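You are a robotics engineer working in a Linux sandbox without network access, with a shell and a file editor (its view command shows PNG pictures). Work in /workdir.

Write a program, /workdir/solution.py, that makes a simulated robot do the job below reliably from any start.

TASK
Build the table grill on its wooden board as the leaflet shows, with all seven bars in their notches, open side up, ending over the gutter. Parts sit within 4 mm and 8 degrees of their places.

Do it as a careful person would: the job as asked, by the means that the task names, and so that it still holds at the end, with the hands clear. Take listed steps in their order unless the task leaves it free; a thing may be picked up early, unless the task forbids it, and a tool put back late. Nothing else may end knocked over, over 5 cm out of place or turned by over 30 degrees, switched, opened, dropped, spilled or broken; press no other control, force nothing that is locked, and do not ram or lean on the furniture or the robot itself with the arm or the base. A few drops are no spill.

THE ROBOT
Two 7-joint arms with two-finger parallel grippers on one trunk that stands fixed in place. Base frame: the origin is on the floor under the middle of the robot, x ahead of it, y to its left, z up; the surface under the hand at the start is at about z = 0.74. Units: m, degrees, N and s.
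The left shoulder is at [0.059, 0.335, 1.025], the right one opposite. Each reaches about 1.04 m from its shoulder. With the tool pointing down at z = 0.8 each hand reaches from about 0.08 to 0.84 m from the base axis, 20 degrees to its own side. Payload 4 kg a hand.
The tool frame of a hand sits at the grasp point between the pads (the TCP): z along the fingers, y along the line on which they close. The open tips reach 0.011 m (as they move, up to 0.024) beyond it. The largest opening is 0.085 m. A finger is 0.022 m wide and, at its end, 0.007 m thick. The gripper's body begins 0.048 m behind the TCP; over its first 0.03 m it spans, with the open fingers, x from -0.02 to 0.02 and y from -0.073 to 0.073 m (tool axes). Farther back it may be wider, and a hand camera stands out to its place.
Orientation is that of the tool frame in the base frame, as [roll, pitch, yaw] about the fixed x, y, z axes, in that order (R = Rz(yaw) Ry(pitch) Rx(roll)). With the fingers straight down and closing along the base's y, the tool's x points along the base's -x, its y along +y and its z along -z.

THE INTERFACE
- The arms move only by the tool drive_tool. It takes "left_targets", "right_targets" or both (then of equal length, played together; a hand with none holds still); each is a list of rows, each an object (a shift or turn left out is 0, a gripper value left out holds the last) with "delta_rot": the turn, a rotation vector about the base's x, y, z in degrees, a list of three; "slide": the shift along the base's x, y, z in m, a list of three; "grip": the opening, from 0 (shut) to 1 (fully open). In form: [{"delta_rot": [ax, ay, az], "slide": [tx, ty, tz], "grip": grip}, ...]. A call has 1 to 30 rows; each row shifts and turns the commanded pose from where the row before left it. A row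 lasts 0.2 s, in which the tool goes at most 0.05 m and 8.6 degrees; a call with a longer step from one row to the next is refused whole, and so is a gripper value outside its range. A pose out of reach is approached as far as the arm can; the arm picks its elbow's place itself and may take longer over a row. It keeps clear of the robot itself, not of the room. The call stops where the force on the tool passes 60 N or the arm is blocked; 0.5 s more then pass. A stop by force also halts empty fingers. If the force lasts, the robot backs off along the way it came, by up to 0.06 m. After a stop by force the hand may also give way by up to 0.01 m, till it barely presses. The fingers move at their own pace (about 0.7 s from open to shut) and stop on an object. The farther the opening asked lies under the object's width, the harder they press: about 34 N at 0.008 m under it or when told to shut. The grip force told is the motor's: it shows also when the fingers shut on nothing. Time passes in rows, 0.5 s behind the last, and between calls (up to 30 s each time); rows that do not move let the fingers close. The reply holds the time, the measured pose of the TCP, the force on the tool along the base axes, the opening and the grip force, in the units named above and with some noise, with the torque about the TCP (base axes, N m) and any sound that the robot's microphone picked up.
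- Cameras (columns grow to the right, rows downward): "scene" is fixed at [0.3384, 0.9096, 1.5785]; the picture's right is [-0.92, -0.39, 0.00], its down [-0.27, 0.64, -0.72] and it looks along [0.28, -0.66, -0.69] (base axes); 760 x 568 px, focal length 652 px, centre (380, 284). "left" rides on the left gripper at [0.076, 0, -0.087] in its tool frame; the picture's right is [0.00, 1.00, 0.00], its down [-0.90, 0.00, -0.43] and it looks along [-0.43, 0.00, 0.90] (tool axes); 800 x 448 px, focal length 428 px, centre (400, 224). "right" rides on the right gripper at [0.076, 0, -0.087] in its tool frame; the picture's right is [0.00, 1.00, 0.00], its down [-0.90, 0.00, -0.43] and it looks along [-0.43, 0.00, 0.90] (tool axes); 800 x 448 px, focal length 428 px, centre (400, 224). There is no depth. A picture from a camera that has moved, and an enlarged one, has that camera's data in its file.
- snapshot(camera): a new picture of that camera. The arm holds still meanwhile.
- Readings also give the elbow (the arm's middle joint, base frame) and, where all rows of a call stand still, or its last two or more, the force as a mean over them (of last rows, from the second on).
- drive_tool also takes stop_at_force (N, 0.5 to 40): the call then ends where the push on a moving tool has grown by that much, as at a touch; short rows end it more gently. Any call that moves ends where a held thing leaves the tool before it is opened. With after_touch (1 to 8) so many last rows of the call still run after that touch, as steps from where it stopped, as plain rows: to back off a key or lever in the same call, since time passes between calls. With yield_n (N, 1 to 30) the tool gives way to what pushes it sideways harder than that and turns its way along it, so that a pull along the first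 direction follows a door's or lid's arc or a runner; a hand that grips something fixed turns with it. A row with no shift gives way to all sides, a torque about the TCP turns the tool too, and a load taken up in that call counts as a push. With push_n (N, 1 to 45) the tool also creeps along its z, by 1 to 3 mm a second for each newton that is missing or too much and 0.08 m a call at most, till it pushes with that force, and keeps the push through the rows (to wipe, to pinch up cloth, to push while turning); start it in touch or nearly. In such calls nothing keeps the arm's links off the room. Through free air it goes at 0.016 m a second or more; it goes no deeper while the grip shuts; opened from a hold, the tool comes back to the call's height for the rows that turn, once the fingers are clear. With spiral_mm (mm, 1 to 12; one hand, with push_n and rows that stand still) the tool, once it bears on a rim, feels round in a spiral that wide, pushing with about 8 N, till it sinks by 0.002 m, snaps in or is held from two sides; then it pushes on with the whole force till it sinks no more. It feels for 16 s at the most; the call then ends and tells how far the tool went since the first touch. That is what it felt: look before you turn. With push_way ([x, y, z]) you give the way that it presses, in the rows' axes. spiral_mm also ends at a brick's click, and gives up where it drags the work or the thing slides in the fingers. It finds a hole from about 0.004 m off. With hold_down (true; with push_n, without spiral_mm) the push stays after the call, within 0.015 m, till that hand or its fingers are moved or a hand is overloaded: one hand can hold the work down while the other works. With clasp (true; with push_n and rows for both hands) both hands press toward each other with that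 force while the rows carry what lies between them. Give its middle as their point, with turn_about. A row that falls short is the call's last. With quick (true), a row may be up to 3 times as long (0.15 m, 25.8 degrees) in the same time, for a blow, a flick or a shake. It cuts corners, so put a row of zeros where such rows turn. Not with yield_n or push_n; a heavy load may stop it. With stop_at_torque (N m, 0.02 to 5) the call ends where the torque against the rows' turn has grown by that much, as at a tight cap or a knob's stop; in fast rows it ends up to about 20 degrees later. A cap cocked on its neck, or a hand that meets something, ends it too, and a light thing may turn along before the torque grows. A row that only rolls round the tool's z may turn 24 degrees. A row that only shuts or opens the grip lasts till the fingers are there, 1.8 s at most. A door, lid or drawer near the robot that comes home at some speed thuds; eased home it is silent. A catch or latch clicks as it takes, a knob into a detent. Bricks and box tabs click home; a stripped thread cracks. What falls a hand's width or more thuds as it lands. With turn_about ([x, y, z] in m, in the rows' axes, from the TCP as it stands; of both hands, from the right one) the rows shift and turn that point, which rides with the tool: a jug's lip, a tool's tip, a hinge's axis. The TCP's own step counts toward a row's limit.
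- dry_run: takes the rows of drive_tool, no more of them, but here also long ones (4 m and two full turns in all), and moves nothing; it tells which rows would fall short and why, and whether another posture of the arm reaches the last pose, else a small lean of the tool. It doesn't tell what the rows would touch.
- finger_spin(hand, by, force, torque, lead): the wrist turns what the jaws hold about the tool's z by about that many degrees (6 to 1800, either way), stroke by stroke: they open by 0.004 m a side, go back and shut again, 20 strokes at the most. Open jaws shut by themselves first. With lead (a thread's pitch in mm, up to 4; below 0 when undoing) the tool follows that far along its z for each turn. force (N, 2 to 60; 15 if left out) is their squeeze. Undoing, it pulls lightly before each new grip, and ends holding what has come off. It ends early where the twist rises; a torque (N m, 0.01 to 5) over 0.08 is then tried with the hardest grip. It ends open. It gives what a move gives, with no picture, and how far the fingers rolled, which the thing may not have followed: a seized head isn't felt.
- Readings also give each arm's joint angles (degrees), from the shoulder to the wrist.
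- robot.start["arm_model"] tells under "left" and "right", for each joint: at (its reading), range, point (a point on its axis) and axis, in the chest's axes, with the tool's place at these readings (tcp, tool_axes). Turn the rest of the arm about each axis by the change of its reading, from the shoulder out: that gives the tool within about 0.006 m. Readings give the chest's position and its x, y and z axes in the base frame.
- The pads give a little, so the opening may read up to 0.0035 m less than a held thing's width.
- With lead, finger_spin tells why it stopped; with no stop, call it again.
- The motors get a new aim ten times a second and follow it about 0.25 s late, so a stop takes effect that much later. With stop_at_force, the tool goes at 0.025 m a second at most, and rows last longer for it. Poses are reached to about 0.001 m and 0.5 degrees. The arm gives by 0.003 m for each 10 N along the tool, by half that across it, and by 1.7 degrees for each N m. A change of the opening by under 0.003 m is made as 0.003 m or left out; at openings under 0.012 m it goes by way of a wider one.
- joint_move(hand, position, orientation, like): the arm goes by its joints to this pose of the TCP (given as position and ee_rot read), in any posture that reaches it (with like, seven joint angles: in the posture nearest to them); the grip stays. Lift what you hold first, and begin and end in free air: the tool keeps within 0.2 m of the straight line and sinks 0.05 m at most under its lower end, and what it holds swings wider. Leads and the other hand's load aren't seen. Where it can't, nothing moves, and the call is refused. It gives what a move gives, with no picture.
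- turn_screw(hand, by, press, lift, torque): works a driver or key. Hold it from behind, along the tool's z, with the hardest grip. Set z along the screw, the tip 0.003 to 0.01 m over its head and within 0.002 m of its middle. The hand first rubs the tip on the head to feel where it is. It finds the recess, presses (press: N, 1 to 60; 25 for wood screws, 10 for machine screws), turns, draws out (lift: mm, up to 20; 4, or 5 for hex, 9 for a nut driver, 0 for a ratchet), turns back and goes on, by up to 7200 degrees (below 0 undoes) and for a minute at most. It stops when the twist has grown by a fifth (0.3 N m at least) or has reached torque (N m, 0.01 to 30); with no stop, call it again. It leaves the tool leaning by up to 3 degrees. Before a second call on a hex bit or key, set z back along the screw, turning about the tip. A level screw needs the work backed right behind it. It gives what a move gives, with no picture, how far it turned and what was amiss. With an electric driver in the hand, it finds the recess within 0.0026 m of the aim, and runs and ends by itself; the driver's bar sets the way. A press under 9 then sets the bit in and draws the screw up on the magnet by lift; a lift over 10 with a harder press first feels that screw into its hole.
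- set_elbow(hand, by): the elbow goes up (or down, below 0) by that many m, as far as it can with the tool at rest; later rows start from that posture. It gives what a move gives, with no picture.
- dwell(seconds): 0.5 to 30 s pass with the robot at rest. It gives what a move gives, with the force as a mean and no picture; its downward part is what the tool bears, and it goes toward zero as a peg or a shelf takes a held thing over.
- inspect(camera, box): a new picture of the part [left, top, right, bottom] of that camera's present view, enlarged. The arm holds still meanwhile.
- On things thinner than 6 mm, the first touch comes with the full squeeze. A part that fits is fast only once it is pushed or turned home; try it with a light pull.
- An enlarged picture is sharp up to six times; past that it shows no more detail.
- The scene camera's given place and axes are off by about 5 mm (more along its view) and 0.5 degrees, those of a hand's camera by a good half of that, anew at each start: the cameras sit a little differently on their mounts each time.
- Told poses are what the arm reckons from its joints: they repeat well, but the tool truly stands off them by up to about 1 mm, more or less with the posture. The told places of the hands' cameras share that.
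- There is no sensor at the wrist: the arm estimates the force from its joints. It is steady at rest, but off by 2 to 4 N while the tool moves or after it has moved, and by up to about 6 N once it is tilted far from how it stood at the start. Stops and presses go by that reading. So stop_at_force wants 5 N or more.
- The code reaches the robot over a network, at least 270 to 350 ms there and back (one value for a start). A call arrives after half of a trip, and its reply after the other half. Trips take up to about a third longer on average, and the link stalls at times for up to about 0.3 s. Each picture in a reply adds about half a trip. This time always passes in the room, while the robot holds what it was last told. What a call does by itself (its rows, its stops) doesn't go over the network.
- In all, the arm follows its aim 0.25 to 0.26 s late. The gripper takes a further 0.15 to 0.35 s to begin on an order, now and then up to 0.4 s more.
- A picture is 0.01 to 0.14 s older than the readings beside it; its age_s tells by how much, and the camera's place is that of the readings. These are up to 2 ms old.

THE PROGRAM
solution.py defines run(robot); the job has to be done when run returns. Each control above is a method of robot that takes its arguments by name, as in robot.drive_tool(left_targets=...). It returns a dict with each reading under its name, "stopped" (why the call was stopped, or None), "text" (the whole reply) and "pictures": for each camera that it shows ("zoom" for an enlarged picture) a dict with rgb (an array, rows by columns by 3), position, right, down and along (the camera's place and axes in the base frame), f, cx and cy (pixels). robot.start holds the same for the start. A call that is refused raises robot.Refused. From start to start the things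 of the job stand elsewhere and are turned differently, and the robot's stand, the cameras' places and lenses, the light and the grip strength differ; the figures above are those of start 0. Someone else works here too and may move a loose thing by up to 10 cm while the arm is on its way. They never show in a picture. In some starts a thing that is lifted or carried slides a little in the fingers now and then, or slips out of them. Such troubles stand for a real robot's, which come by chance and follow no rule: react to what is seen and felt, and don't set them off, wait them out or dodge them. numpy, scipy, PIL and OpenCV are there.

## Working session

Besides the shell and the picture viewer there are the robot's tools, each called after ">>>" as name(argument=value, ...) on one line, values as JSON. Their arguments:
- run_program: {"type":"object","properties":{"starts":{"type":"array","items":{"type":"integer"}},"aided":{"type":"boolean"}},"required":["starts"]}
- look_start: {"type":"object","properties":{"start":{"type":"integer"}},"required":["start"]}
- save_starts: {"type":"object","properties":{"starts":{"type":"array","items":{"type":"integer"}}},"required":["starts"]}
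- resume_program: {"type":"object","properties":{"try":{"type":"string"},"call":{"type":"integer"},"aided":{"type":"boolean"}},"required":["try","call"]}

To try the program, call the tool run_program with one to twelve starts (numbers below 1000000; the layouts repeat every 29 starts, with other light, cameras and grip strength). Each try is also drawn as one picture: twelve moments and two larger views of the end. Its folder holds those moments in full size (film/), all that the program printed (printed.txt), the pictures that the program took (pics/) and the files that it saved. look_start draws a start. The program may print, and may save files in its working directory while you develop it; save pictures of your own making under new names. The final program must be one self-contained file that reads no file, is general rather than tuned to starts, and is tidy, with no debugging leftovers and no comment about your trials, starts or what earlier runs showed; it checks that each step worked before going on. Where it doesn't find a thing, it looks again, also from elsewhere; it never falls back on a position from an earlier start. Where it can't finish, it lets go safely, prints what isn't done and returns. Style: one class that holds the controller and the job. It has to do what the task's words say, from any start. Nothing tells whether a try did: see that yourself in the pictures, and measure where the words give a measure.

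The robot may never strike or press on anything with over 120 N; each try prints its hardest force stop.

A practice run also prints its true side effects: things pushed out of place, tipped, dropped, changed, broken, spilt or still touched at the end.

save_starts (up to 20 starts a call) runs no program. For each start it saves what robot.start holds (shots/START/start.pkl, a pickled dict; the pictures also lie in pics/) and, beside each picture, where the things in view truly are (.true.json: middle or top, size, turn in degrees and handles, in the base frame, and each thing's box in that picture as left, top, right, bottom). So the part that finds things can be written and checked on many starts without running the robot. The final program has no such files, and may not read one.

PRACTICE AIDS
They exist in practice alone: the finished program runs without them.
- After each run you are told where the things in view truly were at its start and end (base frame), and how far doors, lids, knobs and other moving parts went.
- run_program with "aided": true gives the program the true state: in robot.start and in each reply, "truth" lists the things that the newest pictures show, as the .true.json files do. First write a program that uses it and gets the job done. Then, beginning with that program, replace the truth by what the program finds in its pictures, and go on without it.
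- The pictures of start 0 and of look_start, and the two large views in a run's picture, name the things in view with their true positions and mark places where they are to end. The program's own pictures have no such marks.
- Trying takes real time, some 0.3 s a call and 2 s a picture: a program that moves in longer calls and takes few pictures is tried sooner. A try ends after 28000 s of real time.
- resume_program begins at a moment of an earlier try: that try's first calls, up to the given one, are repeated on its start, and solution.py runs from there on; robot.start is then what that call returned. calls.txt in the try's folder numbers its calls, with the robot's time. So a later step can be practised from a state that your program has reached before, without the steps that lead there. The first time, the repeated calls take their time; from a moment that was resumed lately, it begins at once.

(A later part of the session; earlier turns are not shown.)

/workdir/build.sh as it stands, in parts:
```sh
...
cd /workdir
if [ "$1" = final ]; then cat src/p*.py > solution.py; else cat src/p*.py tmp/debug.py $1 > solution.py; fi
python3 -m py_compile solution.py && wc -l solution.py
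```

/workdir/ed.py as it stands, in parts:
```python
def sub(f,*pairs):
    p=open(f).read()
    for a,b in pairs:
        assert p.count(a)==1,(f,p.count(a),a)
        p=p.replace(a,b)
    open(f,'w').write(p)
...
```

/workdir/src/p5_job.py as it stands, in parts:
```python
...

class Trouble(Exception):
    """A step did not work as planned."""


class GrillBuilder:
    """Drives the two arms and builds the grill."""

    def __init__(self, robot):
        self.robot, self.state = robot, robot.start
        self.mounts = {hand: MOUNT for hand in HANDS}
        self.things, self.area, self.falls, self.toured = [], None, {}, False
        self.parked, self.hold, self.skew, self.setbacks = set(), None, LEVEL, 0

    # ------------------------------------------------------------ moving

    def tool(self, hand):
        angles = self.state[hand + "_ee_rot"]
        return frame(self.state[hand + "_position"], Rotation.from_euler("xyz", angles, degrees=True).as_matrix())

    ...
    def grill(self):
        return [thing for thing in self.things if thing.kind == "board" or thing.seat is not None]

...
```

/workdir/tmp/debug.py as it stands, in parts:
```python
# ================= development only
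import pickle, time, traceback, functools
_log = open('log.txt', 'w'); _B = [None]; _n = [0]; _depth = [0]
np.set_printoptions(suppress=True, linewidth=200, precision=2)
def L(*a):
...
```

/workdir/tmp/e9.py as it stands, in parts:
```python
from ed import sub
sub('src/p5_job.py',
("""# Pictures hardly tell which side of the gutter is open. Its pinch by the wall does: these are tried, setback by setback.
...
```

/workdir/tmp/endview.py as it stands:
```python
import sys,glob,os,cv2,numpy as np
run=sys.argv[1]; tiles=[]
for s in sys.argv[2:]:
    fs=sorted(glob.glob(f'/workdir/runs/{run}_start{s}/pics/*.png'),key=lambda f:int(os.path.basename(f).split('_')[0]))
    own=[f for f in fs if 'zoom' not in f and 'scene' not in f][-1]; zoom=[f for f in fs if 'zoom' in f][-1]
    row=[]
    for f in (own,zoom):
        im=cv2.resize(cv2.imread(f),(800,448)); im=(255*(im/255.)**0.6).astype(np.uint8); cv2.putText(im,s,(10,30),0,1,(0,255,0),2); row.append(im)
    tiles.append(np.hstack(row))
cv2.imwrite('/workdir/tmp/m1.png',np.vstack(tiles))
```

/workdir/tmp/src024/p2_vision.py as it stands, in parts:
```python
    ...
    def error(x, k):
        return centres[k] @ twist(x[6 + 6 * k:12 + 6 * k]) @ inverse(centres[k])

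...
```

```bash
cd /workdir; cat src/p2_vision.py
```

```text
# ---------------------------------------------------------------- fitting shapes to pictures

BINS = 12
DISTANCES = np.array([0, 0.75, 1.25, 1.75, 2.25, 2.75, 3.5, 4.5, 5.5, 7, 9.5, 13, 18, 26, 40, 80])
RANKS = np.abs(np.arange(256)[:, None] / 4 - DISTANCES).argmin(1).astype(np.uint8)


def make_view(picture, eye):
    """A picture with its camera's pose, its gradients and the distances to its edges, by direction.

    A byte holds the ranks among DISTANCES of two distances: to any edge, and to a strong one.
    """
    smooth = cv2.GaussianBlur(picture["rgb"].astype(np.float32), (0, 0), 0.9)
    gx, gy = (cv2.Sobel(smooth, cv2.CV_32F, *order, scale=0.125) for order in ((1, 0), (0, 1)))
    xx, yy, xy = (gx * gx).mean(2), (gy * gy).mean(2), (gx * gy).mean(2)
    size, angle = np.sqrt(np.hypot(xx - yy, 2 * xy)), 0.5 * np.arctan2(2 * xy, xx - yy)
    faint = np.maximum(0.02 * (cv2.GaussianBlur(smooth.mean(2), (0, 0), 3) + 25), 2.5 * np.median(size))
    scaled = np.minimum(100 * size / faint, 20000)
    dx, dy = ((scaled * part(angle)).astype(np.int16) for part in (np.cos, np.sin))
    distances = np.zeros((BINS,) + size.shape, np.uint8)
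    for digit, low, high in ((1, 90, 140), (16, 220, 300)):
        edges = cv2.Canny(dx, dy, low, high, L2gradient=True) > 0
        for k in range(BINS):
            along = np.abs((angle / np.pi * BINS - k + BINS / 2) % BINS - BINS / 2) < 1.2
            distance = cv2.distanceTransform((~(edges & along)).astype(np.uint8), cv2.DIST_L2, 3)
            distances[k] += digit * cv2.LUT(np.minimum(distance * 4, 255).astype(np.uint8), RANKS)
    distances[:, [0, -1]] = distances[..., [0, -1]] = 255
    gx, gy, faint = ((64 * image).astype(np.int16) for image in (gx, gy, faint))
    return SimpleNamespace(rgb=picture["rgb"], eye=eye, f=picture["f"], gx=gx, gy=gy, faint=faint,
                           centre=np.array([picture["cx"], picture["cy"]]) - 0.5, distances=distances,
                           size=np.array(size.shape[::-1]), blockers=[], news=np.broadcast_to(True, distances.shape))


def project(view, points):
    """The pixels of points that are given in the camera's frame."""
    return view.centre + view.f * points[..., :2] / np.maximum(points[..., 2:], 0.01)


def sample(image, pixels):
    columns, rows = np.moveaxis(pixels, -1, 0).astype(np.float32)
    return cv2.remap(image, columns, rows, cv2.INTER_LINEAR, borderMode=cv2.BORDER_REPLICATE).astype(np.float32)


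def nearness(blur, strong):
    """For each byte of distances how near (0 to 1) an edge is, with this share for strong edges."""
    near = np.exp(-0.5 * (DISTANCES / blur) ** 2) * (DISTANCES < 80)
    return (strong * near[:, None] + (1 - strong) * near).ravel().astype(np.float32)


def hidden(points, shape, pose):
    """Which points (camera frame) lie behind the shape at this pose (camera frame)."""
    back = inverse(pose)
    eye = back[:3, 3]
    rays = points @ back[:3, :3].T
    covered = np.zeros(len(points), bool)
    with np.errstate(divide="ignore", invalid="ignore"):
        a, b = (shape.low - eye) / rays, (shape.high - eye) / rays
        near = np.flatnonzero(np.minimum(a, b).max(1).clip(0) <= np.maximum(a, b).min(1).clip(None, 1))
        for planes in shape.planes if len(near) else ():
            slope = rays[near] @ planes[:, :3].T + 1e-12
            meet = -(planes[:, :3] @ eye + planes[:, 3]) / slope
            covered[near] |= np.where(slope < 0, meet, 0).max(1) < np.where(slope > 0, meet, 1).min(1).clip(None, 1)
    return covered


def visible_edges(view, shape, pose, blockers):
    """The shape's edge points that show in the view, their normals in the picture and their weights.

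    The shape's pose is in the camera's frame; blockers are (shape, pose in the base frame).
    """
    points = carry(pose, shape.points)
    facing = np.einsum("ijk,ik->ij", shape.normals @ pose[:3, :3].T, unit(points)) < 0
    outline = (facing[:, 0] != facing[:, 1]) & ~shape.hollow
    pixels = project(view, points)
    index = np.flatnonzero((outline | (facing.any(1) & ~shape.rounded)) & (points[:, 2] > 0.03)
                           & ((pixels > 4) & (pixels < view.size - 5)).all(1))
    lifted = carry(pose, shape.points[index] + 0.4 * MM * shape.outward[index])
    covered = hidden(lifted, shape, pose)
    for other, place in list(blockers) + view.blockers:
        covered |= hidden(lifted, other, inverse(view.eye) @ place)
    index = index[~covered]
    along = project(view, points[index] + MM * shape.tangents[index] @ pose[:3, :3].T) - pixels[index]
    length = np.linalg.norm(along, axis=1) * points[index, 2] / (view.f * MM)
    weights = np.where(outline | shape.drawn, 1.0, np.where(shape.hollow, 0.25, 0.5))[index] * length.clip(0, 1)
    return index, unit(along)[:, ::-1] * (1, -1), weights


def linearise(term, x, free):
    """A term's visible edge points at the parameters x: where they show and how they move with x."""
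    view, shape, place, blockers = term
    pose = place(x)
    index, normals, weights = visible_edges(view, shape, pose, blockers)
    points = carry(pose, shape.points[index])
    pixels = project(view, points)
    steps = np.eye(len(x))[free] * 1e-4
    slopes = np.stack([project(view, carry(place(x + step), shape.points[index])) - pixels for step in steps], -1) / 1e-4
    bins = np.round(np.arctan2(normals[:, 1], normals[:, 0]) / np.pi * BINS).astype(int) % BINS
    scale = view.f * MM / points[:, 2]
    noise = np.hypot(0.5, 0.15 * scale)
    shared = np.bincount(shape.edges[index], weights)[shape.edges[index]] * (0.1 + 0.06 * scale ** 2)
    return SimpleNamespace(view=view, pixels=pixels, normals=normals, slopes=slopes, bins=bins, scale=scale, noise=noise,
                           weights=weights, trust=weights / (4 * noise ** 2 + shared),
                           across=np.einsum("ij,ijk->ik", normals, slopes))


def visible_lines(terms, x, free):
    return [edges for edges in (linearise(term, x, free) for term in terms) if len(edges.weights) >= 8]


def votes(lines):
    """Each edge point's share in fixing each of the parameters."""
    pull = np.concatenate([(edges.across * (edges.weights / edges.scale)[:, None]) ** 2 for edges in lines]) + 1e-15
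    return np.split(pull / pull.sum(0), np.cumsum([len(edges.weights) for edges in lines])[:-1])


def edge_match(edges, pixels, pick=slice(None), blur=0.0):
    """How well (0 to 1) each of the picked edge points meets a picture's edge, were it at these pixels."""
    width, height = edges.view.size
    spots = np.rint(pixels).astype(np.int32)
    flat = (edges.bins[pick] * height + spots[..., 1].clip(0, height - 1)) * width + spots[..., 0].clip(0, width - 1)
    return nearness(max(blur, 1.1, 0.35 * edges.scale.mean()), 0.4)[edges.view.distances.ravel()[flat]]


def coarse_search(lines, offset, sigma):
    """The step of the parameters that brings most edge points onto edges, by ever narrower random trials."""
    shares = [np.cumsum(share.mean(1)) for share in votes(lines)]
    picks = [np.searchsorted(share, np.arange(0.5, 400 * share[-1]) / 400) for share in shares]
    sway = np.sqrt(np.mean(np.concatenate([(edges.slopes * sigma / edges.scale[:, None, None]) ** 2 for edges in lines]).sum(1), axis=0))
    width = np.linalg.norm(sway)
    steps = np.vstack([np.zeros(len(sigma)), RANDOM.normal(size=(1500, len(sigma))) * sigma - offset])
    while True:
        width *= 0.55
        score = -0.004 * (((steps + offset) / sigma) ** 2).sum(1)
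        for edges, pick in zip(lines, picks):
            moved = edges.pixels[pick] + (steps @ edges.slopes[pick].reshape(-1, len(sigma)).T).reshape(len(steps), len(pick), 2)
            score += edge_match(edges, moved, pick, 0.4 * width * edges.scale.mean()).sum(1) / 400
        best = steps[np.argsort(-score)[:40]]
        if width <= 0.7:
            return best[0]
        jump = np.minimum(0.5 * width / (sway + 1e-9), 0.6) * sigma
        noise = RANDOM.normal(size=(600, len(sigma))) * (RANDOM.random((600, len(sigma))) < 0.6)
        steps = np.vstack([best, np.repeat(best, 15, 0) + noise * jump])


def edge_offsets(edges):
    """For each edge point the distances (pixels) to the edges across it, and how clear each of them is."""
    view = edges.view
    reach = np.arange(-7, 7.1, 0.5)
    line = edges.pixels[:, None] + reach[:, None] * edges.normals[:, None]
    along = edges.normals[:, None, ::-1] * (1, -1)
    gx, gy = (sum(sample(image, line + k * along) for k in (-1.5, 0, 1.5)) / 3 for image in (view.gx, view.gy))
    nx, ny = edges.normals[:, 0, None, None], edges.normals[:, 1, None, None]
    across, lengthwise = (np.sqrt((part ** 2).mean(2)) for part in (gx * nx + gy * ny, gx * ny - gy * nx))
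    before, here, after = across[:, :-2], across[:, 1:-1], across[:, 2:]
    peak = (here > before) & (here >= after) & (here > 2 * lengthwise[:, 1:-1])
    strength = (here / sample(view.faint, line[:, 1:-1])) ** 2
    offsets = reach[1:-1] + np.where(peak, 0.25 * (before - after) / np.minimum(before - 2 * here + after, -1e-9), 0)
    return offsets, peak * strength / (strength + 3)


def fit(terms, sigma, search=True, start=None):
    """The parameters (about 0, with these standard deviations) at which the shapes fit their pictures best.

    A term is (view, shape, function from the parameters to the shape's pose in the camera's frame, blockers).
    """
    free = np.flatnonzero(sigma)
    x, prior = np.zeros(len(sigma)) if start is None else start.copy(), sigma[free]
    for stage in ("coarse", "coarse", "fine", "fine")[0 if search else 2:]:
        lines = visible_lines(terms, x, free)
        if not lines:
            break
        if stage == "coarse":
            x[free] += coarse_search(lines, x[free], prior)
            continue
        offsets, clear = map(np.concatenate, zip(*map(edge_offsets, lines)))
        slopes, noise, trust = map(np.concatenate, zip(*((edges.across, edges.noise, edges.trust) for edges in lines)))
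        step = np.zeros(len(free))
        for slack in (2.0, 1.6, 1.3, 1.0, 1.0, 1.0):
            gaps = offsets - (slopes @ step)[:, None]
            belief = clear * np.exp(-0.5 * (gaps / (slack * noise[:, None])) ** 2)
            belief *= (trust / (belief.sum(1) + 0.15))[:, None]
            system = slopes.T * belief.sum(1) @ slopes + np.diag(prior ** -2)
            step = np.linalg.solve(system, slopes.T @ (belief * offsets).sum(1) - x[free] / prior ** 2)
        x[free] += step
    return x


def rate(terms, x, sigma):
    """The share of the terms' edges that meet edges of the pictures, and that share for the worst held parameter."""
    lines = visible_lines(terms, x, np.flatnonzero(sigma))
    if not lines:
        return 0.0, 0.0
    shares = sum(edge_match(edges, edges.pixels) @ share for edges, share in zip(lines, votes(lines)))
    return shares.mean(), shares.min()


def fit_pose(views, shape, pose, sigma, blockers=(), pivot=None, search=True):
    """Fits a shape's pose; sigma holds along and about the axes of the frame pivot (else the shape's own)."""
    pivot = pose if pivot is None else pivot
    rest = inverse(pivot) @ pose
    terms = [(view, shape, lambda x, seen=inverse(view.eye) @ pivot: seen @ twist(x) @ rest, blockers)
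             for view in views]
    x = fit(terms, sigma, search)
    quality, weakest = rate(terms, x, sigma)
    return SimpleNamespace(pose=pivot @ twist(x) @ rest, quality=quality, weakest=weakest, step=x)


def fit_on_grill(views, bases, shape, pose, sigmas, pivot, blockers, held, fresh):
    """Fits a part together with the errors of a near and a far view, which the grill's bases reveal.

    A held part rides with the first view, whose error is nearly known unless it is fresh. Of the ever wider
    sigmas, a wider one counts only if it fits clearly better. Gives the part's pose and the first view's error.
    """
    centres = [frame(pivot[:3, 3]), views[1].eye]

    def error(x, k):
        return centres[k] @ twist(x[6 + 6 * k:12 + 6 * k]) @ inverse(centres[k])

    def part(x):
        return (error(x, 0) if held else LEVEL) @ pivot @ twist(x[:6]) @ inverse(pivot) @ pose

    def seen(x, k):
        return inverse(error(x, k) @ views[k].eye)

    errors = np.r_[np.zeros(6), spread(1.3, 1.3, 0.8, 0.25, 0.25, 0.3) * (1 if fresh else 0.3),
                   spread(1.5, 1.5, 1.5, 0.35, 0.35, 0.35), 1.5 * MM]
    near, far = (errors * (np.arange(19) // 6 == k) for k in (1, 2))
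    grill = [[(view, base, lambda x, k=k, place=place: seen(x, k) @ place,
               [(shape, pose)] + [other for other in blockers if other[1] is not place]) for base, place in bases]
             for k, view in enumerate(views)]
    own = [(view, shape, lambda x, k=k: shift(z=k * x[18]) @ seen(x, k) @ part(x), blockers) for k, view in enumerate(views)]
    start, best = fit(grill[0] + own[1:] * held, near, fresh, fit(grill[1], far)), None
    sigmas = [np.r_[sigma, np.zeros(13)] for sigma in sigmas]
    for sigma in sigmas:
        x = fit(grill[0] + grill[1] + own, sigma + errors, False, fit(own, sigma, True, start))
        quality, weakest = rate(own, x, sigmas[0])
        if best is None or quality > best.quality + 0.2:
            best = SimpleNamespace(pose=part(x), quality=quality, weakest=weakest, step=x, error=error(x, 0),
                                   far_error=error(x, 1), base_quality=rate(grill[1], x, far)[0])
    return best
```

```bash
cd /workdir; cat src/p3_find.py
```

```text
# ---------------------------------------------------------------- finding things on the table

CELL, LAYER = 0.002, 0.004
GRID_X, GRID_Y = np.arange(0.26, 1.1, CELL), np.arange(-0.74, 0.82, CELL)
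STEEL, WARM, ODD, WHITE = range(BINS, BINS + 4)
COLOURS = dict(board=WARM, pan=ODD, leaflet=WHITE, ember=ODD, gutter=ODD, full_rack=ODD, rail=STEEL, bar=STEEL, leg=STEEL)
BAR_ROLLS = (0, 56.3, 90, 180, -90, -56.3)
RESTS = dict(leg=[LEVEL, LYING], gutter=[turn("x", roll) for roll in (0, 90, 180, -90)], rail=[ON_SIDE],
             bar=[turn("x", roll) for roll in BAR_ROLLS])


def ramp(value, low, high):
    return np.clip((value - low) / (high - low), 0, 1)


def colour_maps(view):
    """For each pixel how like steel it is, how much warmer than the table, how unlike the table and how white."""
    smooth = cv2.GaussianBlur(view.rgb.astype(np.float32), (0, 0), 1.0)
    warmth, light = np.log((smooth[..., 0] + 14) / (smooth[..., 2] + 14)), smooth[..., 1]
    wood = (light > np.median(light)) & (warmth > 0.2)
    warmth, light = (image / np.median(image[wood] if wood.any() else image) for image in (warmth, light))
    grey, warm = ramp(warmth, 0.75, 0.45), ramp(warmth, 1.25, 1.6)
    narrow = ramp(light / cv2.morphologyEx(light + 0.02, cv2.MORPH_CLOSE, np.ones((35, 35), np.uint8)), 0.75, 0.45)
    return [np.maximum(grey, narrow * (1 - warm)), warm, np.max([grey, warm, ramp(light, 0.75, 0.5)], 0),
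            grey * ramp(light, 0.6, 0.9)]


def clue_maps(view):
    """The view's nearness to edges (by direction, less what clutter gives) and its colours."""
    edges = (cv2.LUT(distances, nearness(2.0, 0.6)) for distances in view.distances)
    maps = itertools.chain((image - 0.5 * cv2.blur(image, (61, 61)) for image in edges), colour_maps(view))
    return np.array([(255 * image.clip(0, 1)).astype(np.uint8) for image in maps])


def skyline(view, blockers):
    """For each of the view's pixels, up to what height over the table (mm) these shapes hide what lies there."""
    heights = np.zeros(view.rgb.shape[:2], np.uint8)
    pieces = [carry(pose, piece) for shape, pose in view.blockers + blockers for piece in shape.pieces]
    for corners in sorted(pieces, key=lambda corners: corners[:, 2].max()):
        points = carry(inverse(view.eye), corners)
        if points[:, 2].min() > 0.02:
            top = min((corners[:, 2].max() - TABLE) / MM + 8, 255)
            cv2.fillConvexPoly(heights, cv2.convexHull(project(view, points).astype(np.int32)), top)
    heights[[0, -1]] = heights[:, [0, -1]] = 255
    return cv2.dilate(heights, np.ones((5, 5), np.uint8))


def clues_at(layers, height, xs=GRID_X, ys=GRID_Y):
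    """The views' clues, brought to a level grid at this height and averaged: [kind of clue, x, y]."""
    total = np.zeros((BINS + 4, len(xs), len(ys)), np.uint16)
    seen = np.zeros(total.shape[1:], np.float32)
    angles = np.arange(BINS) * np.pi / BINS
    for view, maps, cover in layers:
        back = inverse(view.eye)
        points = carry(back, np.stack(np.broadcast_arrays(xs[::8, None], ys[::8], height), -1))
        rough = project(view, points)
        inside = np.argwhere(((rough > -40) & (rough < view.size + 40)).all(-1))
        if not len(inside):
            continue
        area = tuple(slice(8 * low, 8 * high + 1) for low, high in zip(inside.min(0), inside.max(0)))
        points = carry(back, np.stack(np.broadcast_arrays(xs[area[0], None], ys[area[1]], height), -1))
        column, row = np.moveaxis(np.rint(project(view, points)).clip(0, view.size - 1).astype(np.int32), -1, 0)
        weight = cover[row, column] <= min((height - TABLE) / MM, 254)
        flat, slope = row * view.size[0] + column, (points[::8, ::8, :2] / points[::8, ::8, 2:]).astype(np.float32)
        for k, way in enumerate(np.c_[-np.sin(angles), np.cos(angles), 0 * angles] @ back[:3, :3].T):
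            along = way[:2] - slope * way[2]
            bins = np.rint(np.arctan2(-along[..., 0], along[..., 1]) / np.pi * BINS).astype(np.int32) % BINS
            bins = cv2.resize(bins, flat.shape[::-1], interpolation=cv2.INTER_NEAREST)
            total[(k,) + area] += maps.ravel()[bins * cover.size + flat] * weight
        total[(slice(BINS, None),) + area] += maps[BINS:, row, column] * weight
        seen[area] += weight
    return (total / (seen + 0.3)).astype(np.uint8)


def resting(kind, axes):
    """The shape's pose when it lies on the table's origin with these axes."""
    return shift(z=TABLE - carry(axes, SHAPES[kind].hull)[:, 2].min()) @ axes


def template(shape, pose):
    """What the shape shows from above: points on its edges with their directions, and points on its top."""
    eye = frame((0, 0, 3), DOWN)
    above = SimpleNamespace(eye=eye, f=1000, centre=np.zeros(2) + 500, size=np.zeros(2) + 1000, blockers=[])
    index, _, weights = visible_edges(above, shape, inverse(eye) @ pose, [])
    ceiling = carry(pose, shape.hull)[:, 2].min() + 0.085
    low = carry(pose, shape.points[index])[:, 2] < ceiling
    index, weights = index[low], weights[low]
    ways = shape.tangents[index] @ pose[:3, :3].T
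    angles = np.arctan2(-ways[:, 0], ways[:, 1])
    bins = np.rint(angles / np.pi * BINS).astype(int) % BINS
    chance = weights ** 2 / np.sqrt(np.bincount(bins, weights ** 2)[bins] + 10)
    pick = np.searchsorted(np.cumsum(chance), (np.arange(72) + 0.5) / 72 * chance.sum())
    inner = carry(pose, shape.inner)
    top = inner[~hidden(carry(inverse(eye), inner + 3 * MM * UP), shape, inverse(eye) @ pose)
                & (inner[:, 2] < ceiling)]
    return carry(pose, shape.points[index[pick]]), angles[pick], top[:24]


def candidates(clues, kind, pose, yaws):
    """The poses, turned and shifted over the grid, at which the clues speak most for the thing, with their scores."""
    points, angles, top = template(SHAPES[kind], pose)
    margin = int(np.linalg.norm(np.vstack([points, top])[:, :2], axis=1).max() / CELL) + 2
    best, best_yaw = (np.zeros((len(GRID_X), len(GRID_Y)), np.float32) for _ in range(2))

    def gather(spots, channels, yaw):
        total = np.zeros(np.add(best.shape, 2 * margin), np.uint16)
        for (i, j), z, channel in zip(margin - np.rint(carry(turn("z", yaw), spots)[:, :2] / CELL).astype(int),
                                      spots[:, 2], channels):
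            total[i:i + len(GRID_X), j:j + len(GRID_Y)] += clues(round((z - TABLE) / LAYER))[channel]
        return total[margin:-margin, margin:-margin] / np.float32(255 * len(spots))

    for yaw in yaws:
        score = gather(points, np.rint((angles / np.pi + yaw / 180) * BINS).astype(int) % BINS, yaw)
        if kind in COLOURS:
            score *= 0.04 + gather(top, [COLOURS[kind]] * len(top), yaw)
        best_yaw[score > best] = yaw
        np.maximum(best, score, out=best)
    peaks = np.argwhere((best == cv2.dilate(best, np.ones((7, 7), np.uint8))) & (best > 0.06))
    peaks = peaks[np.argsort(-best[tuple(peaks.T)])[:80]]
    return [(best[i, j], shift(GRID_X[i], GRID_Y[j]) @ turn("z", best_yaw[i, j]) @ pose) for i, j in peaks]


def table_area(views, things):
    """Which cells of the grid surely lie on the table: the hull of the largest patch of bare wood and of the things."""
    layers = [(view, 255 - view.clues, skyline(view, [])) for view in views]
    bare = cv2.morphologyEx((clues_at(layers, TABLE)[ODD] > 140).astype(np.uint8), cv2.MORPH_OPEN, np.ones((3, 3)))
    patches = cv2.findContours(cv2.dilate(bare, np.ones((7, 7))), cv2.RETR_EXTERNAL, cv2.CHAIN_APPROX_SIMPLE)[0]
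    cells = [np.rint((thing.pose[1::-1, 3] - (GRID_Y[0], GRID_X[0])) / CELL) for thing in things]
    cells += list(max(patches, key=cv2.contourArea)[:, 0]) if patches else []
    area = cv2.fillConvexPoly(np.zeros(bare.shape, np.uint8), cv2.convexHull(np.array(cells, np.int32)), 1)
    return cv2.erode(area, np.ones((7, 7))) > 0


def yaws_for(kind, axes):
    if kind == "leg":
        return [0] if axes is LEVEL else range(0, 180, 10)
    if kind == "leaflet":
        return range(-135, -44, 2)
    return range(0, 360 if kind == "pan" or axes is ON_SIDE else 180, 3)


def thing_at(kind, pose, score=1.0):
    return SimpleNamespace(kind=kind, pose=pose, score=score, seat=None, fetched=False, fallen=False)


def outlines(things):
    return [(SHAPES[thing.kind], thing.pose) for thing in things]


def overlaps(kind, pose, things, slack=0.0):
    """Whether a thing at this pose would reach into one of the things, by more than errors (and slack, in mm) explain."""
    return any(gap(SOLIDS[kind], pose, SOLIDS[thing.kind], thing.pose, 0) / MM + slack
               < (-1.2 if thing.kind in ("pan", "ember", "gutter", "rail", "leaflet") else -3) for thing in things)


def find(views, wanted, known, height=0.0, earlier=()):
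    """Up to wanted[kind] things of each kind that rest this high over the table, clear of all other things.

    The places at which things were seen earlier are tried as well.
    """
    layers = [(view, view.clues, skyline(view, outlines(known))) for view in views]
    clues = lru_cache(None)(lambda level: clues_at(layers, TABLE + LAYER * level))
    queue = [(-score, 0, kind, pose, score) for kind in wanted if wanted[kind]
             for axes in RESTS.get(kind, [LEVEL])[:2 if kind == "leg" else 1]
             for score, pose in candidates(clues, kind, shift(z=height) @ resting(kind, axes), yaws_for(kind, axes))]
    queue += [(-0.15, 0, thing.kind, thing.pose, 0.15) for thing in earlier if wanted.get(thing.kind)]
    found = []
    while queue:
        queue.sort(key=lambda entry: -entry[0])
        rank, fitted, kind, pose, score = queue.pop()
        if sum(thing.kind == kind for thing in found) == wanted[kind] or -rank < 0.07:
            continue
        if overlaps(kind, pose, known + found, 0 if fitted else 1.3):
            continue
        if fitted:
            found.append(thing_at(kind, pose, -rank))
        else:
            result = fit_pose(views, SHAPES[kind], pose, spread(3, 3, yaw=2), outlines(known + found), frame(pose[:3, 3]))
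            queue.append((-score * ramp(result.quality, 0.2, 0.55), 1, kind, result.pose, score))
    return found


# ---------------------------------------------------------------- finding a part that has fallen

SLOPES = (0, -3, 3, -6, 6, -10, 10, -15, 15, -21, 21, -28, 28, -36, 36)
FOOTPRINTS = dict(leg=[(LEVEL, 4, 4), (LYING, 44, 4)], pan=[(LEVEL, 240, 150)], ember=[(LEVEL, 160, 74)],
                  gutter=[(LEVEL, 212, 16)], rail=[(ON_SIDE, 240, 24), (LEVEL, 230, 2)], bar=[(LEVEL, 152, 4)])


def relief(things, xs=GRID_X, ys=GRID_Y):
    """How high the things reach over each cell of a grid."""
    heights = np.full((len(xs), len(ys)), TABLE, np.float32)
    pieces = [carry(thing.pose, piece) for thing in things for piece in SOLIDS[thing.kind].pieces]
    for corners in sorted(pieces, key=lambda corners: corners[:, 2].max()):
        cells = (corners[:, 1::-1] - (ys[0], xs[0])) / CELL
        cv2.fillConvexPoly(heights, cv2.convexHull(np.rint(cells).astype(np.int32)), corners[:, 2].max())
    return heights


def discount(view, things):
    """Gives the view clues in which the edges of these things count for nothing."""
    known = np.ones(view.distances.shape, np.uint8)
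    for k, (shape, pose) in enumerate(outlines(things)):
        seen = inverse(view.eye) @ pose
        index, normals, _ = visible_edges(view, shape, seen, outlines(things[:k] + things[k + 1:]))
        columns, rows = np.rint(project(view, carry(seen, shape.points[index]))).astype(int).T
        for aside in (-1.3, 0, 1.3):
            known[np.rint(np.arctan2(normals[:, 1], normals[:, 0]) / np.pi * BINS + aside).astype(int) % BINS, rows, columns] = 0
    view.news = np.array([cv2.distanceTransform(image, cv2.DIST_L2, 3) > 4 for image in known])
    view.clues = clue_maps(view)
    view.clues[:BINS] *= view.news


def landing(heights, length, width, tilts):
    """For each cell, how high the middle of a plate (mm) comes to rest over it, and with which of the tilts."""
    u, v = CELL * np.indices(heights.shape, np.float32)
    levels = []
    for tilt in tilts:
        plane = (-tilt[0, 2] / tilt[2, 2] * u - tilt[1, 2] / tilt[2, 2] * v).astype(np.float32)
        plate = np.ones([int(size * MM / CELL) | 1 for size in (length * tilt[0, 0], width * tilt[1, 1])], np.uint8)
        levels.append(cv2.dilate(heights - plane, plate) + plane)
    return np.min(levels, 0), np.argmin(levels, 0)


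def perches(views, kind, things, around, reach):
    """The poses in which a part would lie on the things near this place and that the clues speak for, the best first."""
    shape = SHAPES[kind]
    half = int((reach + np.linalg.norm(shape.high - shape.low) / 2 + 0.03) / CELL)
    xs, ys = (middle + CELL * np.arange(-half, half + 1) for middle in around[:2])
    heights, layers = relief(things, xs, ys), [(view, view.clues, skyline(view, [])) for view in views]
    volume = np.array([clues_at(layers, z, xs, ys) for z in np.arange(TABLE, min(heights.max(), TABLE + 0.15) + 0.08, LAYER)])
    cells = np.argwhere(np.hypot(*np.indices(heights.shape) - half) * CELL < reach)
    strides, entries = np.array(volume.strides)[[2, 3, 0]], []
    for axes, length, width in FOOTPRINTS[kind]:
        hull = carry(axes, shape.hull)
        rest = shift(y=-(hull[:, 1].min() + hull[:, 1].max()) / 2 * (kind != "pan"), z=-hull[:, 2].min()) @ axes
        points, angles, top = template(shape, rest)
        tilts = np.array([turn(axis, slope) for axis in "yx"[:1 + (width > 50)] for slope in SLOPES[:None if length > 10 else 1]])
        for yaw in yaws_for(kind, axes):
            spin = turn("z", yaw)
            turned = cv2.warpAffine(heights, cv2.getRotationMatrix2D((half, half), yaw, 1), heights.shape,
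                                    flags=cv2.INTER_NEAREST | cv2.WARP_INVERSE_MAP, borderMode=cv2.BORDER_REPLICATE)
            level, tilt = (image[tuple(cells.T)] for image in landing(turned, length, width, tilts))
            spots = np.c_[np.rint((cells - half) @ spin[:2, :2].T) + half, (level - TABLE) / LAYER]
            channels = np.r_[np.rint((angles / np.pi + yaw / 180) * BINS) % BINS, [COLOURS[kind]] * len(top)]
            offsets = np.rint([carry(spin @ each, np.vstack([points, top])) / (CELL, CELL, LAYER) for each in tilts]) @ strides
            offsets = (offsets + channels * volume.strides[1]).astype(np.int32)
            clues = volume.take((np.rint(spots) @ strides).astype(np.int32)[:, None] + offsets[tilt], mode="clip")
            scores = clues[:, :len(points)].mean(1) / 255 * (0.2 + clues[:, len(points):].mean(1) / 255)
            entries += [(scores[k], shift(xs[int(spots[k, 0])], ys[int(spots[k, 1])], level[k]) @ spin @ tilts[tilt[k]] @ rest)
                        for k in np.argsort(-scores)[:150]]
    seen = []
    for score, pose in sorted(entries, key=lambda entry: -entry[0]):
        if all(apart(kind, pose, other) > 0.007 for other in seen):
            seen.append(pose)
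            yield pose


def apart(kind, pose, other):
    """About how far the part's outline at one pose lies from that at the other."""
    a, b = (carry(each, SHAPES[kind].hull) for each in (pose, other))
    return np.linalg.norm(a[:, None] - b, axis=-1).min(1).mean()


def evidence(views, shape, pose, blockers):
    """How much new edge the pictures show where the shape has edges, less how much they lack."""
    terms = [(view, shape, lambda x, seen=inverse(view.eye) @ pose: seen, blockers) for view in views]
    total = 0.0
    for edges in visible_lines(terms, np.zeros(1), [0]):
        match = edge_match(edges, edges.pixels) - 0.35
        columns, rows = np.rint(edges.pixels).astype(int).T
        total += edges.weights @ np.where(edges.view.news[edges.bins, rows, columns], match, np.minimum(match, 0))
    return total


def best_side(views, kind, pose, things, rolls=()):
    """The fit of a bar or gutter at this place with the roll that suits the pictures best; a near tie goes to the open side."""
    middle, centre = middle_of(kind, pose), frame(-middle_of(kind, LEVEL))
    if middle[2] < TABLE + 0.016 and abs(pose[2, 0]) < 0.03:
        pivot, sigma = frame(middle) @ turn("z", heading(pose)), spread(3, 3, 0.7, 1, 0.3, 2)
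        poses = [shift(z=-middle[2]) @ pivot @ resting(kind, turn("x", roll) @ centre) for roll in rolls or BAR_ROLLS]
    else:
        pivot, sigma = frame(middle, pose[:3, :3]), spread(3, 3, 3, 8, 2, 2)
        poses = [pivot @ turn("x", roll) @ centre for roll in rolls or range(0, 360, 45)]
    fits = [fit_pose(views, SHAPES[kind], each, sigma, outlines(things), pivot) for each in poses]
    return max(fits, key=lambda seen: seen.quality + seen.weakest + 0.12 * (seen.pose[2, 2] > 0.98))


def find_fallen(views, kind, things, around, guesses, rolls):
    """The best fit of a part that lies any way up near this place, also on other things."""
    for view in views:
        discount(view, things)
    shape, blockers = SHAPES[kind], outlines(things)
    sigma = spread(3, 3, 3, *dict(leg=(5, 5, 0), pan=(2, 2, 2), ember=(3, 2, 2)).get(kind, (8, 2, 2)))
    fits = [fit_pose(views, shape, pose, sigma, blockers, frame(middle_of(kind, pose), pose[:3, :3]))
            for pose in guesses + list(itertools.islice(perches(views, kind, things, around, 0.13), 12))]
    fits.sort(key=lambda seen: -evidence(views, shape, seen.pose, blockers))
    fits = [best_side(views, kind, seen.pose, things, rolls) if kind in ("bar", "gutter")
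            else fit_pose(views, shape, seen.pose, sigma / 2, blockers) for seen in fits[:2]]
    for seen in fits:
        seen.evidence = evidence(views, shape, seen.pose, blockers)
    return max(fits, key=lambda seen: seen.evidence)
```

```bash
cd /workdir; python3 - <<'E'
p='src/p5_job.py'; s=open(p).read()
s=s.replace('''class Trouble(Exception):
    """A step did not work as planned."""


''','')
s=s.replace('Trouble','RuntimeError')
s=s.replace('''    """Drives the two arms and builds the grill."""
''','''    """Drives the two arms and builds the grill.

    A step that does not work raises RuntimeError. That is a setback: the robot lays down what it holds,
    looks over the table again and goes on from what it finds.
    """
''')
open(p,'w').write(s)
p='tmp/debug.py'; s=open(p).read()
if 'Trouble = RuntimeError' not in s: s=s.replace("import pickle, time, traceback, functools\n","import pickle, time, traceback, functools\nTrouble = RuntimeError\n",1); open(p,'w').write(s)
E
./build.sh final; grep -c "^class " solution.py; grep -n "open(\|pickle\|truth\|print(" solution.py; python3 -m pyflakes solution.py 2>&1 | head; awk 'length>135' solution.py | wc -l
python3 - <<'E'
import ast,re
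s=open('/workdir/solution.py').read(); t=ast.parse(s)
names=[n.name for n in ast.walk(t) if isinstance(n,ast.FunctionDef)]+[x.id for n in t.body if isinstance(n,ast.Assign) for tg in n.targets for x in ast.walk(tg) if isinstance(x,ast.Name)]
print('unused:',[n for n in names if len(re.findall(r'\b'+n+r'\b',s))<2])
print('attrs used once:',[a for a in set(re.findall(r'\b(\w+)=',s)) if len(re.findall(r'\b'+a+r'\b',s))<2])
E
cp solution.py tmp/final025.py
```

```text
1814 solution.py
1
1793:            print("not done:", ", ".join(self.to_do()))
python3.13: No module named pyflakes
1
unused: ['__init__']
attrs used once: ['L2gradient', 'delta_rot', 'invalid', 'far_error', 'divide', 'interpolation', 'orientation', 'return_index', 'flags', 'seconds', 'mode']
```

```bash
cd /workdir; grep -n "\.step\b\|far_error\|step=x" src/*.py | cut -c1-170; awk 'length>130 {print FILENAME": "FNR": "length}' src/*.py
```

```text
src/p2_vision.py:206:    return SimpleNamespace(pose=pivot @ twist(x) @ rest, quality=quality, weakest=weakest, step=x)
src/p2_vision.py:239:            best = SimpleNamespace(pose=part(x), quality=quality, weakest=weakest, step=x, error=error(x, 0),
src/p2_vision.py:240:                                   far_error=error(x, 1), base_quality=rate(grill[1], x, far)[0])
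src/p2_vision.py: 129: 137
src/p4_arms.py: 75: 132
src/p4_arms.py: 107: 133
src/p4_arms.py: 306: 132
```

```bash
cd /workdir; cat > tmp/e10.py <<'E'
from ed import sub
sub('src/p2_vision.py',
("quality=quality, weakest=weakest, step=x)","quality=quality, weakest=weakest)"),
("""weakest=weakest, step=x, error=error(x, 0),
                                   far_error=error(x, 1), base_quality""","""weakest=weakest, error=error(x, 0),
                                   base_quality"""),
("""    sway = np.sqrt(np.mean(np.concatenate([(edges.slopes * sigma / edges.scale[:, None, None]) ** 2 for edges in lines]).sum(1), axis=0))
""","""    motions = np.concatenate([edges.slopes * sigma / edges.scale[:, None, None] for edges in lines])
    sway = np.sqrt((motions ** 2).sum(1).mean(0))
"""))
E
PYTHONPATH=. python3 tmp/e10.py
cat > build.sh <<'E'
#!/bin/bash
# build.sh [final | extra.py]
cd /workdir
if [ "$1" = final ]; then cat src/p*.py > solution.py
else cat src/p*.py | sed 's/quality=quality, weakest=weakest/quality=quality, weakest=weakest, step=x/; s/ error=error(x, 0),/ error=error(x, 0), far_error=error(x, 1),/' | cat - tmp/debug.py $1 > solution.py; fi
python3 -m py_compile solution.py && wc -l solution.py
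E
./build.sh && grep -c "step=x" solution.py; ./build.sh final; cp solution.py tmp/final025.py; timeout 300 ./py tmp/t41.py 0 31 2>&1 | tail -2 | cut -c1-200; grep -n "def set_down\|def run" solution.py
```

```text
1934 solution.py
2
1815 solution.py
024_start42 20   worst 0.0 boa 0.50 leg 0.50 pan 0.40 emb 0.43 gut 0.51 rai 0.64 bar 0.33 blo 0.64 rac 0.36 lea 0.42 21s
017_start69 20   worst 1.9 boa 0.36 leg 0.39 pan 0.30 emb 0.43 gut 0.60 rai 0.66 bar 0.32 blo 0.36 rac 0.31 lea 0.41 22s
1673:    def set_down(self, pose, opening):
1796:    def run(self):
1814:def run(robot):
```

>>> run_program(starts=[19,20,21,22,23])

```text
start 19: the program ran to its end; ended at 900 s after 424 calls; force stops 0; side effects: none; picture: runs/025_start19/film.png
truly, at the start (base frame, m): wooden grill board middle [0.621, 0.062, 0.752], turned -97.0 degrees; steel grill leg middle [0.47, 0.266, 0.772], turned 73.0 degrees; steel grill leg middle [0.451, 0.218, 0.772], turned -170.0 degrees; steel grill leg middle [0.449, -0.139, 0.772], turned -88.0 degrees; steel grill leg middle [0.41, -0.203, 0.772], turned 12.0 degrees; black fire pan middle [0.677, 0.432, 0.78], turned -98.0 degrees; brown ember pan middle [0.497, 0.402, 0.752], turned -92.0 degrees; brass grease gutter middle [0.765, 0.053, 0.75], turned -87.0 degrees; notched rail middle [0.71, -0.302, 0.765], turned -74.0 degrees; notched rail middle [0.756, -0.288, 0.765], turned -74.0 degrees; steel channel bar middle [0.565, -0.116, 0.748], turned -96.0 degrees; steel channel bar middle [0.565, -0.171, 0.748], turned 98.0 degrees; steel channel bar middle [0.541, -0.217, 0.748], turned -89.0 degrees; steel channel bar middle [0.516, -0.26, 0.748], turned -94.0 degrees; steel channel bar middle [0.545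, -0.305, 0.748], turned -89.0 degrees; steel channel bar middle [0.506, -0.346, 0.748], turned -88.0 degrees
truly, at the end (base frame, m): wooden grill board middle [0.621, 0.062, 0.752], turned -97.0 degrees; steel grill leg middle [0.694, 0.16, 0.784], turned 67.0 degrees; steel grill leg middle [0.575, 0.174, 0.784], turned -162.0 degrees; steel grill leg middle [0.669, -0.05, 0.784], turned -79.0 degrees; steel grill leg middle [0.55, -0.035, 0.784], turned -10.0 degrees; black fire pan middle [0.607, 0.064, 0.844], turned -97.0 degrees; brown ember pan middle [0.623, 0.062, 0.819], turned 84.0 degrees; brass grease gutter middle [0.529, 0.073, 0.841], turned 83.0 degrees; notched rail middle [0.575, 0.068, 0.851], turned -97.0 degrees; notched rail middle [0.671, 0.056, 0.851], turned 83.0 degrees; steel channel bar middle [0.602, -0.036, 0.868], turned -97.0 degrees; steel channel bar middle [0.626, 0.161, 0.868], turned 83.0 degrees; steel channel bar middle [0.618, 0.096, 0.868], turned 83.0 degrees; steel channel bar middle [0.615, 0.063, 0.868], turned -97.0 degrees; steel channel bar middle [0.61, 0.031, 0.868], turned -97.0 degrees; steel channel bar middle [0.606, -0.002, 0.868], turned -97.0 degrees

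start 20: the program ran to its end; ended at 1044 s after 518 calls; force stops 0; side effects: none; picture: runs/025_start20/film.png
truly, at the start (base frame, m): wooden grill board middle [0.567, 0.174, 0.752], turned -90.0 degrees; steel grill leg middle [0.566, 0.372, 0.772], turned 158.0 degrees; steel grill leg middle [0.406, 0.305, 0.772], turned 164.0 degrees; steel grill leg middle [0.612, -0.058, 0.772], turned -121.0 degrees; steel grill leg middle [0.452, 0.183, 0.757], turned 120.0 degrees; black fire pan middle [0.659, 0.547, 0.78], turned 98.0 degrees; brown ember pan middle [0.452, 0.475, 0.752], turned -69.0 degrees; brass grease gutter middle [0.743, 0.153, 0.75], turned -109.0 degrees; notched rail middle [0.695, -0.113, 0.765], turned -100.0 degrees; notched rail middle [0.743, -0.122, 0.765], turned -100.0 degrees; steel channel bar middle [0.556, 0.0, 0.748], turned -100.0 degrees; steel channel bar middle [0.364, -0.127, 0.748], turned -179.0 degrees; steel channel bar middle [0.496, -0.052, 0.748], turned -88.0 degrees; steel channel bar middle [0.53, -0.142, 0.748], turned -95.0 degrees; steel channel bar middle [0.473, -0.096, 0.748], turned -88.0 degrees; steel channel bar middle [0.531, -0.262, 0.748], turned 121.0 degrees
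truly, at the end (base frame, m): wooden grill board middle [0.568, 0.174, 0.752], turned -90.0 degrees; steel grill leg middle [0.628, 0.279, 0.784], turned 157.0 degrees; steel grill leg middle [0.508, 0.279, 0.784], turned 73.0 degrees; steel grill leg middle [0.627, 0.069, 0.784], turned -47.0 degrees; steel grill leg middle [0.507, 0.069, 0.784], turned 31.0 degrees; black fire pan middle [0.552, 0.174, 0.844], turned -90.0 degrees; brown ember pan middle [0.568, 0.173, 0.819], turned 90.0 degrees; brass grease gutter middle [0.473, 0.173, 0.841], turned -91.0 degrees; notched rail middle [0.616, 0.174, 0.851], turned -90.0 degrees; notched rail middle [0.52, 0.174, 0.851], turned -90.0 degrees; steel channel bar middle [0.559, 0.273, 0.868], turned 90.0 degrees; steel channel bar middle [0.558, 0.142, 0.868], turned -90.0 degrees; steel channel bar middle [0.559, 0.241, 0.868], turned -90.0 degrees; steel channel bar middle [0.559, 0.174, 0.868], turned -90.0 degrees; steel channel bar middle [0.559, 0.208, 0.868], turned -90.0 degrees; steel channel bar middle [0.559, 0.108, 0.868], turned 90.0 degrees

start 21: the program ran to its end; ended at 838 s after 438 calls; force stops 0; side effects: none; picture: runs/025_start21/film.png
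truly, at the start (base frame, m): wooden grill board middle [0.609, 0.016, 0.752], turned -90.0 degrees; steel grill leg middle [0.453, 0.159, 0.772], turned -36.0 degrees; steel grill leg middle [0.42, -0.182, 0.772], turned -77.0 degrees; steel grill leg middle [0.415, 0.071, 0.772], turned -84.0 degrees; steel grill leg middle [0.437, -0.136, 0.772], turned 55.0 degrees; black fire pan middle [0.702, 0.318, 0.78], turned -94.0 degrees; brown ember pan middle [0.509, 0.328, 0.752], turned -68.0 degrees; brass grease gutter middle [0.773, -0.011, 0.75], turned 91.0 degrees; notched rail middle [0.752, -0.276, 0.765], turned -85.0 degrees; notched rail middle [0.8, -0.271, 0.765], turned -85.0 degrees; steel channel bar middle [0.608, -0.153, 0.748], turned -90.0 degrees; steel channel bar middle [0.574, -0.194, 0.748], turned 95.0 degrees; steel channel bar middle [0.513, -0.254, 0.748], turned -97.0 degrees; steel channel bar middle [0.494, -0.309, 0.748], turned -89.0 degrees; steel channel bar middle [0.523, -0.359, 0.748], turned -85.0 degrees; steel channel bar middle [0.531, -0.406, 0.748], turned -94.0 degrees
truly, at the end (base frame, m): wooden grill board middle [0.61, 0.016, 0.752], turned -90.0 degrees; steel grill leg middle [0.551, -0.089, 0.784], turned -92.0 degrees; steel grill leg middle [0.549, 0.12, 0.784], turned -144.0 degrees; steel grill leg middle [0.67, -0.089, 0.784], turned 26.0 degrees; black fire pan middle [0.595, 0.016, 0.844], turned -90.0 degrees; brown ember pan middle [0.611, 0.016, 0.819], turned -89.0 degrees; brass grease gutter middle [0.516, 0.015, 0.841], turned 91.0 degrees; notched rail middle [0.659, 0.016, 0.851], turned -90.0 degrees; notched rail middle [0.563, 0.015, 0.851], turned -90.0 degrees; steel channel bar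 middle [0.603, 0.016, 0.868], turned -90.0 degrees; steel channel bar middle [0.602, 0.115, 0.868], turned 91.0 degrees; steel channel bar middle [0.602, 0.082, 0.868], turned -89.0 degrees; steel channel bar middle [0.602, 0.049, 0.868], turned -90.0 degrees; steel channel bar middle [0.602, -0.018, 0.868], turned -90.0 degrees; steel channel bar middle [0.602, -0.05, 0.868], turned -90.0 degrees; steel channel bar middle [0.603, -0.083, 0.868], turned 90.0 degrees

start 22: the program ran to its end; ended at 793 s after 429 calls; force stops 0; side effects: none; picture: runs/025_start22/film.png
truly, at the start (base frame, m): wooden grill board middle [0.567, 0.058, 0.752], turned -89.0 degrees; steel grill leg middle [0.531, 0.237, 0.772], turned -59.0 degrees; steel grill leg middle [0.43, -0.069, 0.772], turned -93.0 degrees; steel grill leg middle [0.548, -0.213, 0.772], turned 56.0 degrees; steel grill leg middle [0.453, -0.106, 0.772], turned -78.0 degrees; black fire pan middle [0.634, 0.452, 0.78], turned -101.0 degrees; brown ember pan middle [0.426, 0.405, 0.752], turned -90.0 degrees; brass grease gutter middle [0.747, 0.055, 0.75], turned 65.0 degrees; notched rail middle [0.627, -0.26, 0.765], turned -94.0 degrees; notched rail middle [0.674, -0.264, 0.765], turned -94.0 degrees; steel channel bar middle [0.785, -0.283, 0.748], turned -35.0 degrees; steel channel bar middle [0.503, -0.159, 0.748], turned -91.0 degrees; steel channel bar middle [0.37, -0.037, 0.748], turned -179.0 degrees; steel channel bar middle [0.49, -0.265, 0.748], turned -92.0 degrees; steel channel bar middle [0.496, -0.344, 0.748], turned -94.0 degrees; steel channel bar middle [0.673, -0.457, 0.748], turned -75.0 degrees
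truly, at the end (base frame, m): wooden grill board middle [0.567, 0.058, 0.752], turned -89.0 degrees; steel grill leg middle [0.505, 0.162, 0.784], turned -62.0 degrees; steel grill leg middle [0.63, -0.045, 0.784], turned 73.0 degrees; steel grill leg middle [0.51, -0.047, 0.784], turned -62.0 degrees; black fire pan middle [0.552, 0.058, 0.844], turned -88.0 degrees; brown ember pan middle [0.568, 0.058, 0.819], turned 91.0 degrees; brass grease gutter middle [0.474, 0.057, 0.841], turned 92.0 degrees; notched rail middle [0.617, 0.06, 0.851], turned -88.0 degrees; notched rail middle [0.52, 0.057, 0.851], turned -88.0 degrees; steel channel bar middle [0.56, 0.026, 0.868], turned -88.0 degrees; steel channel bar middle [0.557, 0.124, 0.868], turned -89.0 degrees; steel channel bar middle [0.556, 0.157, 0.868], turned -89.0 degrees; steel channel bar middle [0.559, 0.092, 0.868], turned -89.0 degrees; steel channel bar middle [0.559, 0.059, 0.868], turned -89.0 degrees; steel channel bar middle [0.562, -0.04, 0.868], turned -88.0 degrees; steel channel bar middle [0.561, -0.007, 0.868], turned -88.0 degrees

start 23: the program ran to its end; ended at 725 s after 314 calls; force stops 0; side effects: none; picture: runs/025_start23/film.png
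truly, at the start (base frame, m): wooden grill board middle [0.7, 0.049, 0.752], turned -94.0 degrees; steel grill leg middle [0.837, 0.029, 0.772], turned 37.0 degrees; steel grill leg middle [0.508, 0.05, 0.772], turned 115.0 degrees; steel grill leg middle [0.534, 0.192, 0.772], turned -23.0 degrees; steel grill leg middle [0.527, -0.087, 0.772], turned 95.0 degrees; black fire pan middle [0.746, 0.383, 0.78], turned 85.0 degrees; brown ember pan middle [0.563, 0.336, 0.752], turned -84.0 degrees; brass grease gutter middle [0.992, 0.276, 0.75], turned 100.0 degrees; notched rail middle [0.781, -0.271, 0.765], turned -72.0 degrees; notched rail middle [0.827, -0.257, 0.765], turned -72.0 degrees; steel channel bar middle [0.613, -0.131, 0.748], turned -87.0 degrees; steel channel bar middle [0.603, -0.168, 0.748], turned -88.0 degrees; steel channel bar middle [0.628, -0.223, 0.748], turned -93.0 degrees; steel channel bar middle [0.601, -0.267, 0.748], turned -91.0 degrees; steel channel bar middle [0.629, -0.316, 0.748], turned -95.0 degrees; steel channel bar middle [0.64, -0.491, 0.748], turned -101.0 degrees
truly, at the end (base frame, m): wooden grill board middle [0.7, 0.049, 0.752], turned -94.0 degrees; steel grill leg middle [0.767, 0.151, 0.784], turned -12.0 degrees; steel grill leg middle [0.634, -0.052, 0.784], turned 126.0 degrees; steel grill leg middle [0.647, 0.158, 0.784], turned -12.0 degrees; steel grill leg middle [0.754, -0.059, 0.784], turned 0.0 degrees; black fire pan middle [0.685, 0.051, 0.844], turned -94.0 degrees; brown ember pan middle [0.702, 0.05, 0.819], turned -94.0 degrees; brass grease gutter middle [0.992, 0.276, 0.75], turned 100.0 degrees; notched rail middle [0.781, -0.271, 0.765], turned -72.0 degrees; notched rail middle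 [0.827, -0.257, 0.765], turned -72.0 degrees; steel channel bar middle [0.613, -0.131, 0.748], turned -87.0 degrees; steel channel bar middle [0.603, -0.168, 0.748], turned -88.0 degrees; steel channel bar middle [0.628, -0.223, 0.748], turned -93.0 degrees; steel channel bar middle [0.601, -0.267, 0.748], turned -91.0 degrees; steel channel bar middle [0.629, -0.316, 0.748], turned -95.0 degrees; steel channel bar middle [0.64, -0.491, 0.748], turned -101.0 degrees
not done: gutter, rail, rail, bar, bar, bar, bar, bar, bar, bar
```

```bash
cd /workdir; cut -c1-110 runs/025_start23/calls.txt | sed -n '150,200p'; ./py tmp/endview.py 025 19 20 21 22
```

```text
150 303.4 s snapshot
151 304.1 s inspect
152 306.4 s drive_tool
153 308.9 s drive_tool
154 309.1 s snapshot
155 309.8 s inspect
156 313.8 s drive_tool
157 314.1 s snapshot
158 316.6 s drive_tool
159 316.9 s snapshot
160 318.7 s drive_tool
161 321.0 s drive_tool
162 323.6 s drive_tool
163 324.7 s drive_tool
164 326.3 s drive_tool
165 328.1 s drive_tool
166 332.3 s drive_tool
167 332.6 s snapshot
168 333.2 s inspect
169 337.2 s drive_tool
170 337.6 s snapshot
171 338.2 s inspect
172 340.4 s drive_tool
173 342.7 s drive_tool
174 343.0 s snapshot
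175 343.6 s inspect
176 346.4 s drive_tool
177 348.5 s drive_tool
178 348.8 s snapshot
179 349.5 s inspect
180 356.7 s drive_tool
181 360.5 s drive_tool
182 360.8 s snapshot
183 361.5 s snapshot
184 363.8 s drive_tool
185 364.1 s snapshot
186 364.7 s snapshot
187 368.0 s drive_tool
188 368.3 s snapshot
189 368.9 s snapshot
190 371.3 s drive_tool
191 371.6 s snapshot
192 372.2 s snapshot
193 390.0 s drive_tool
194 390.3 s snapshot
195 390.9 s snapshot
196 393.3 s drive_tool
197 393.6 s snapshot
198 394.2 s snapshot
199 397.5 s drive_tool
200 397.8 s snapshot
```

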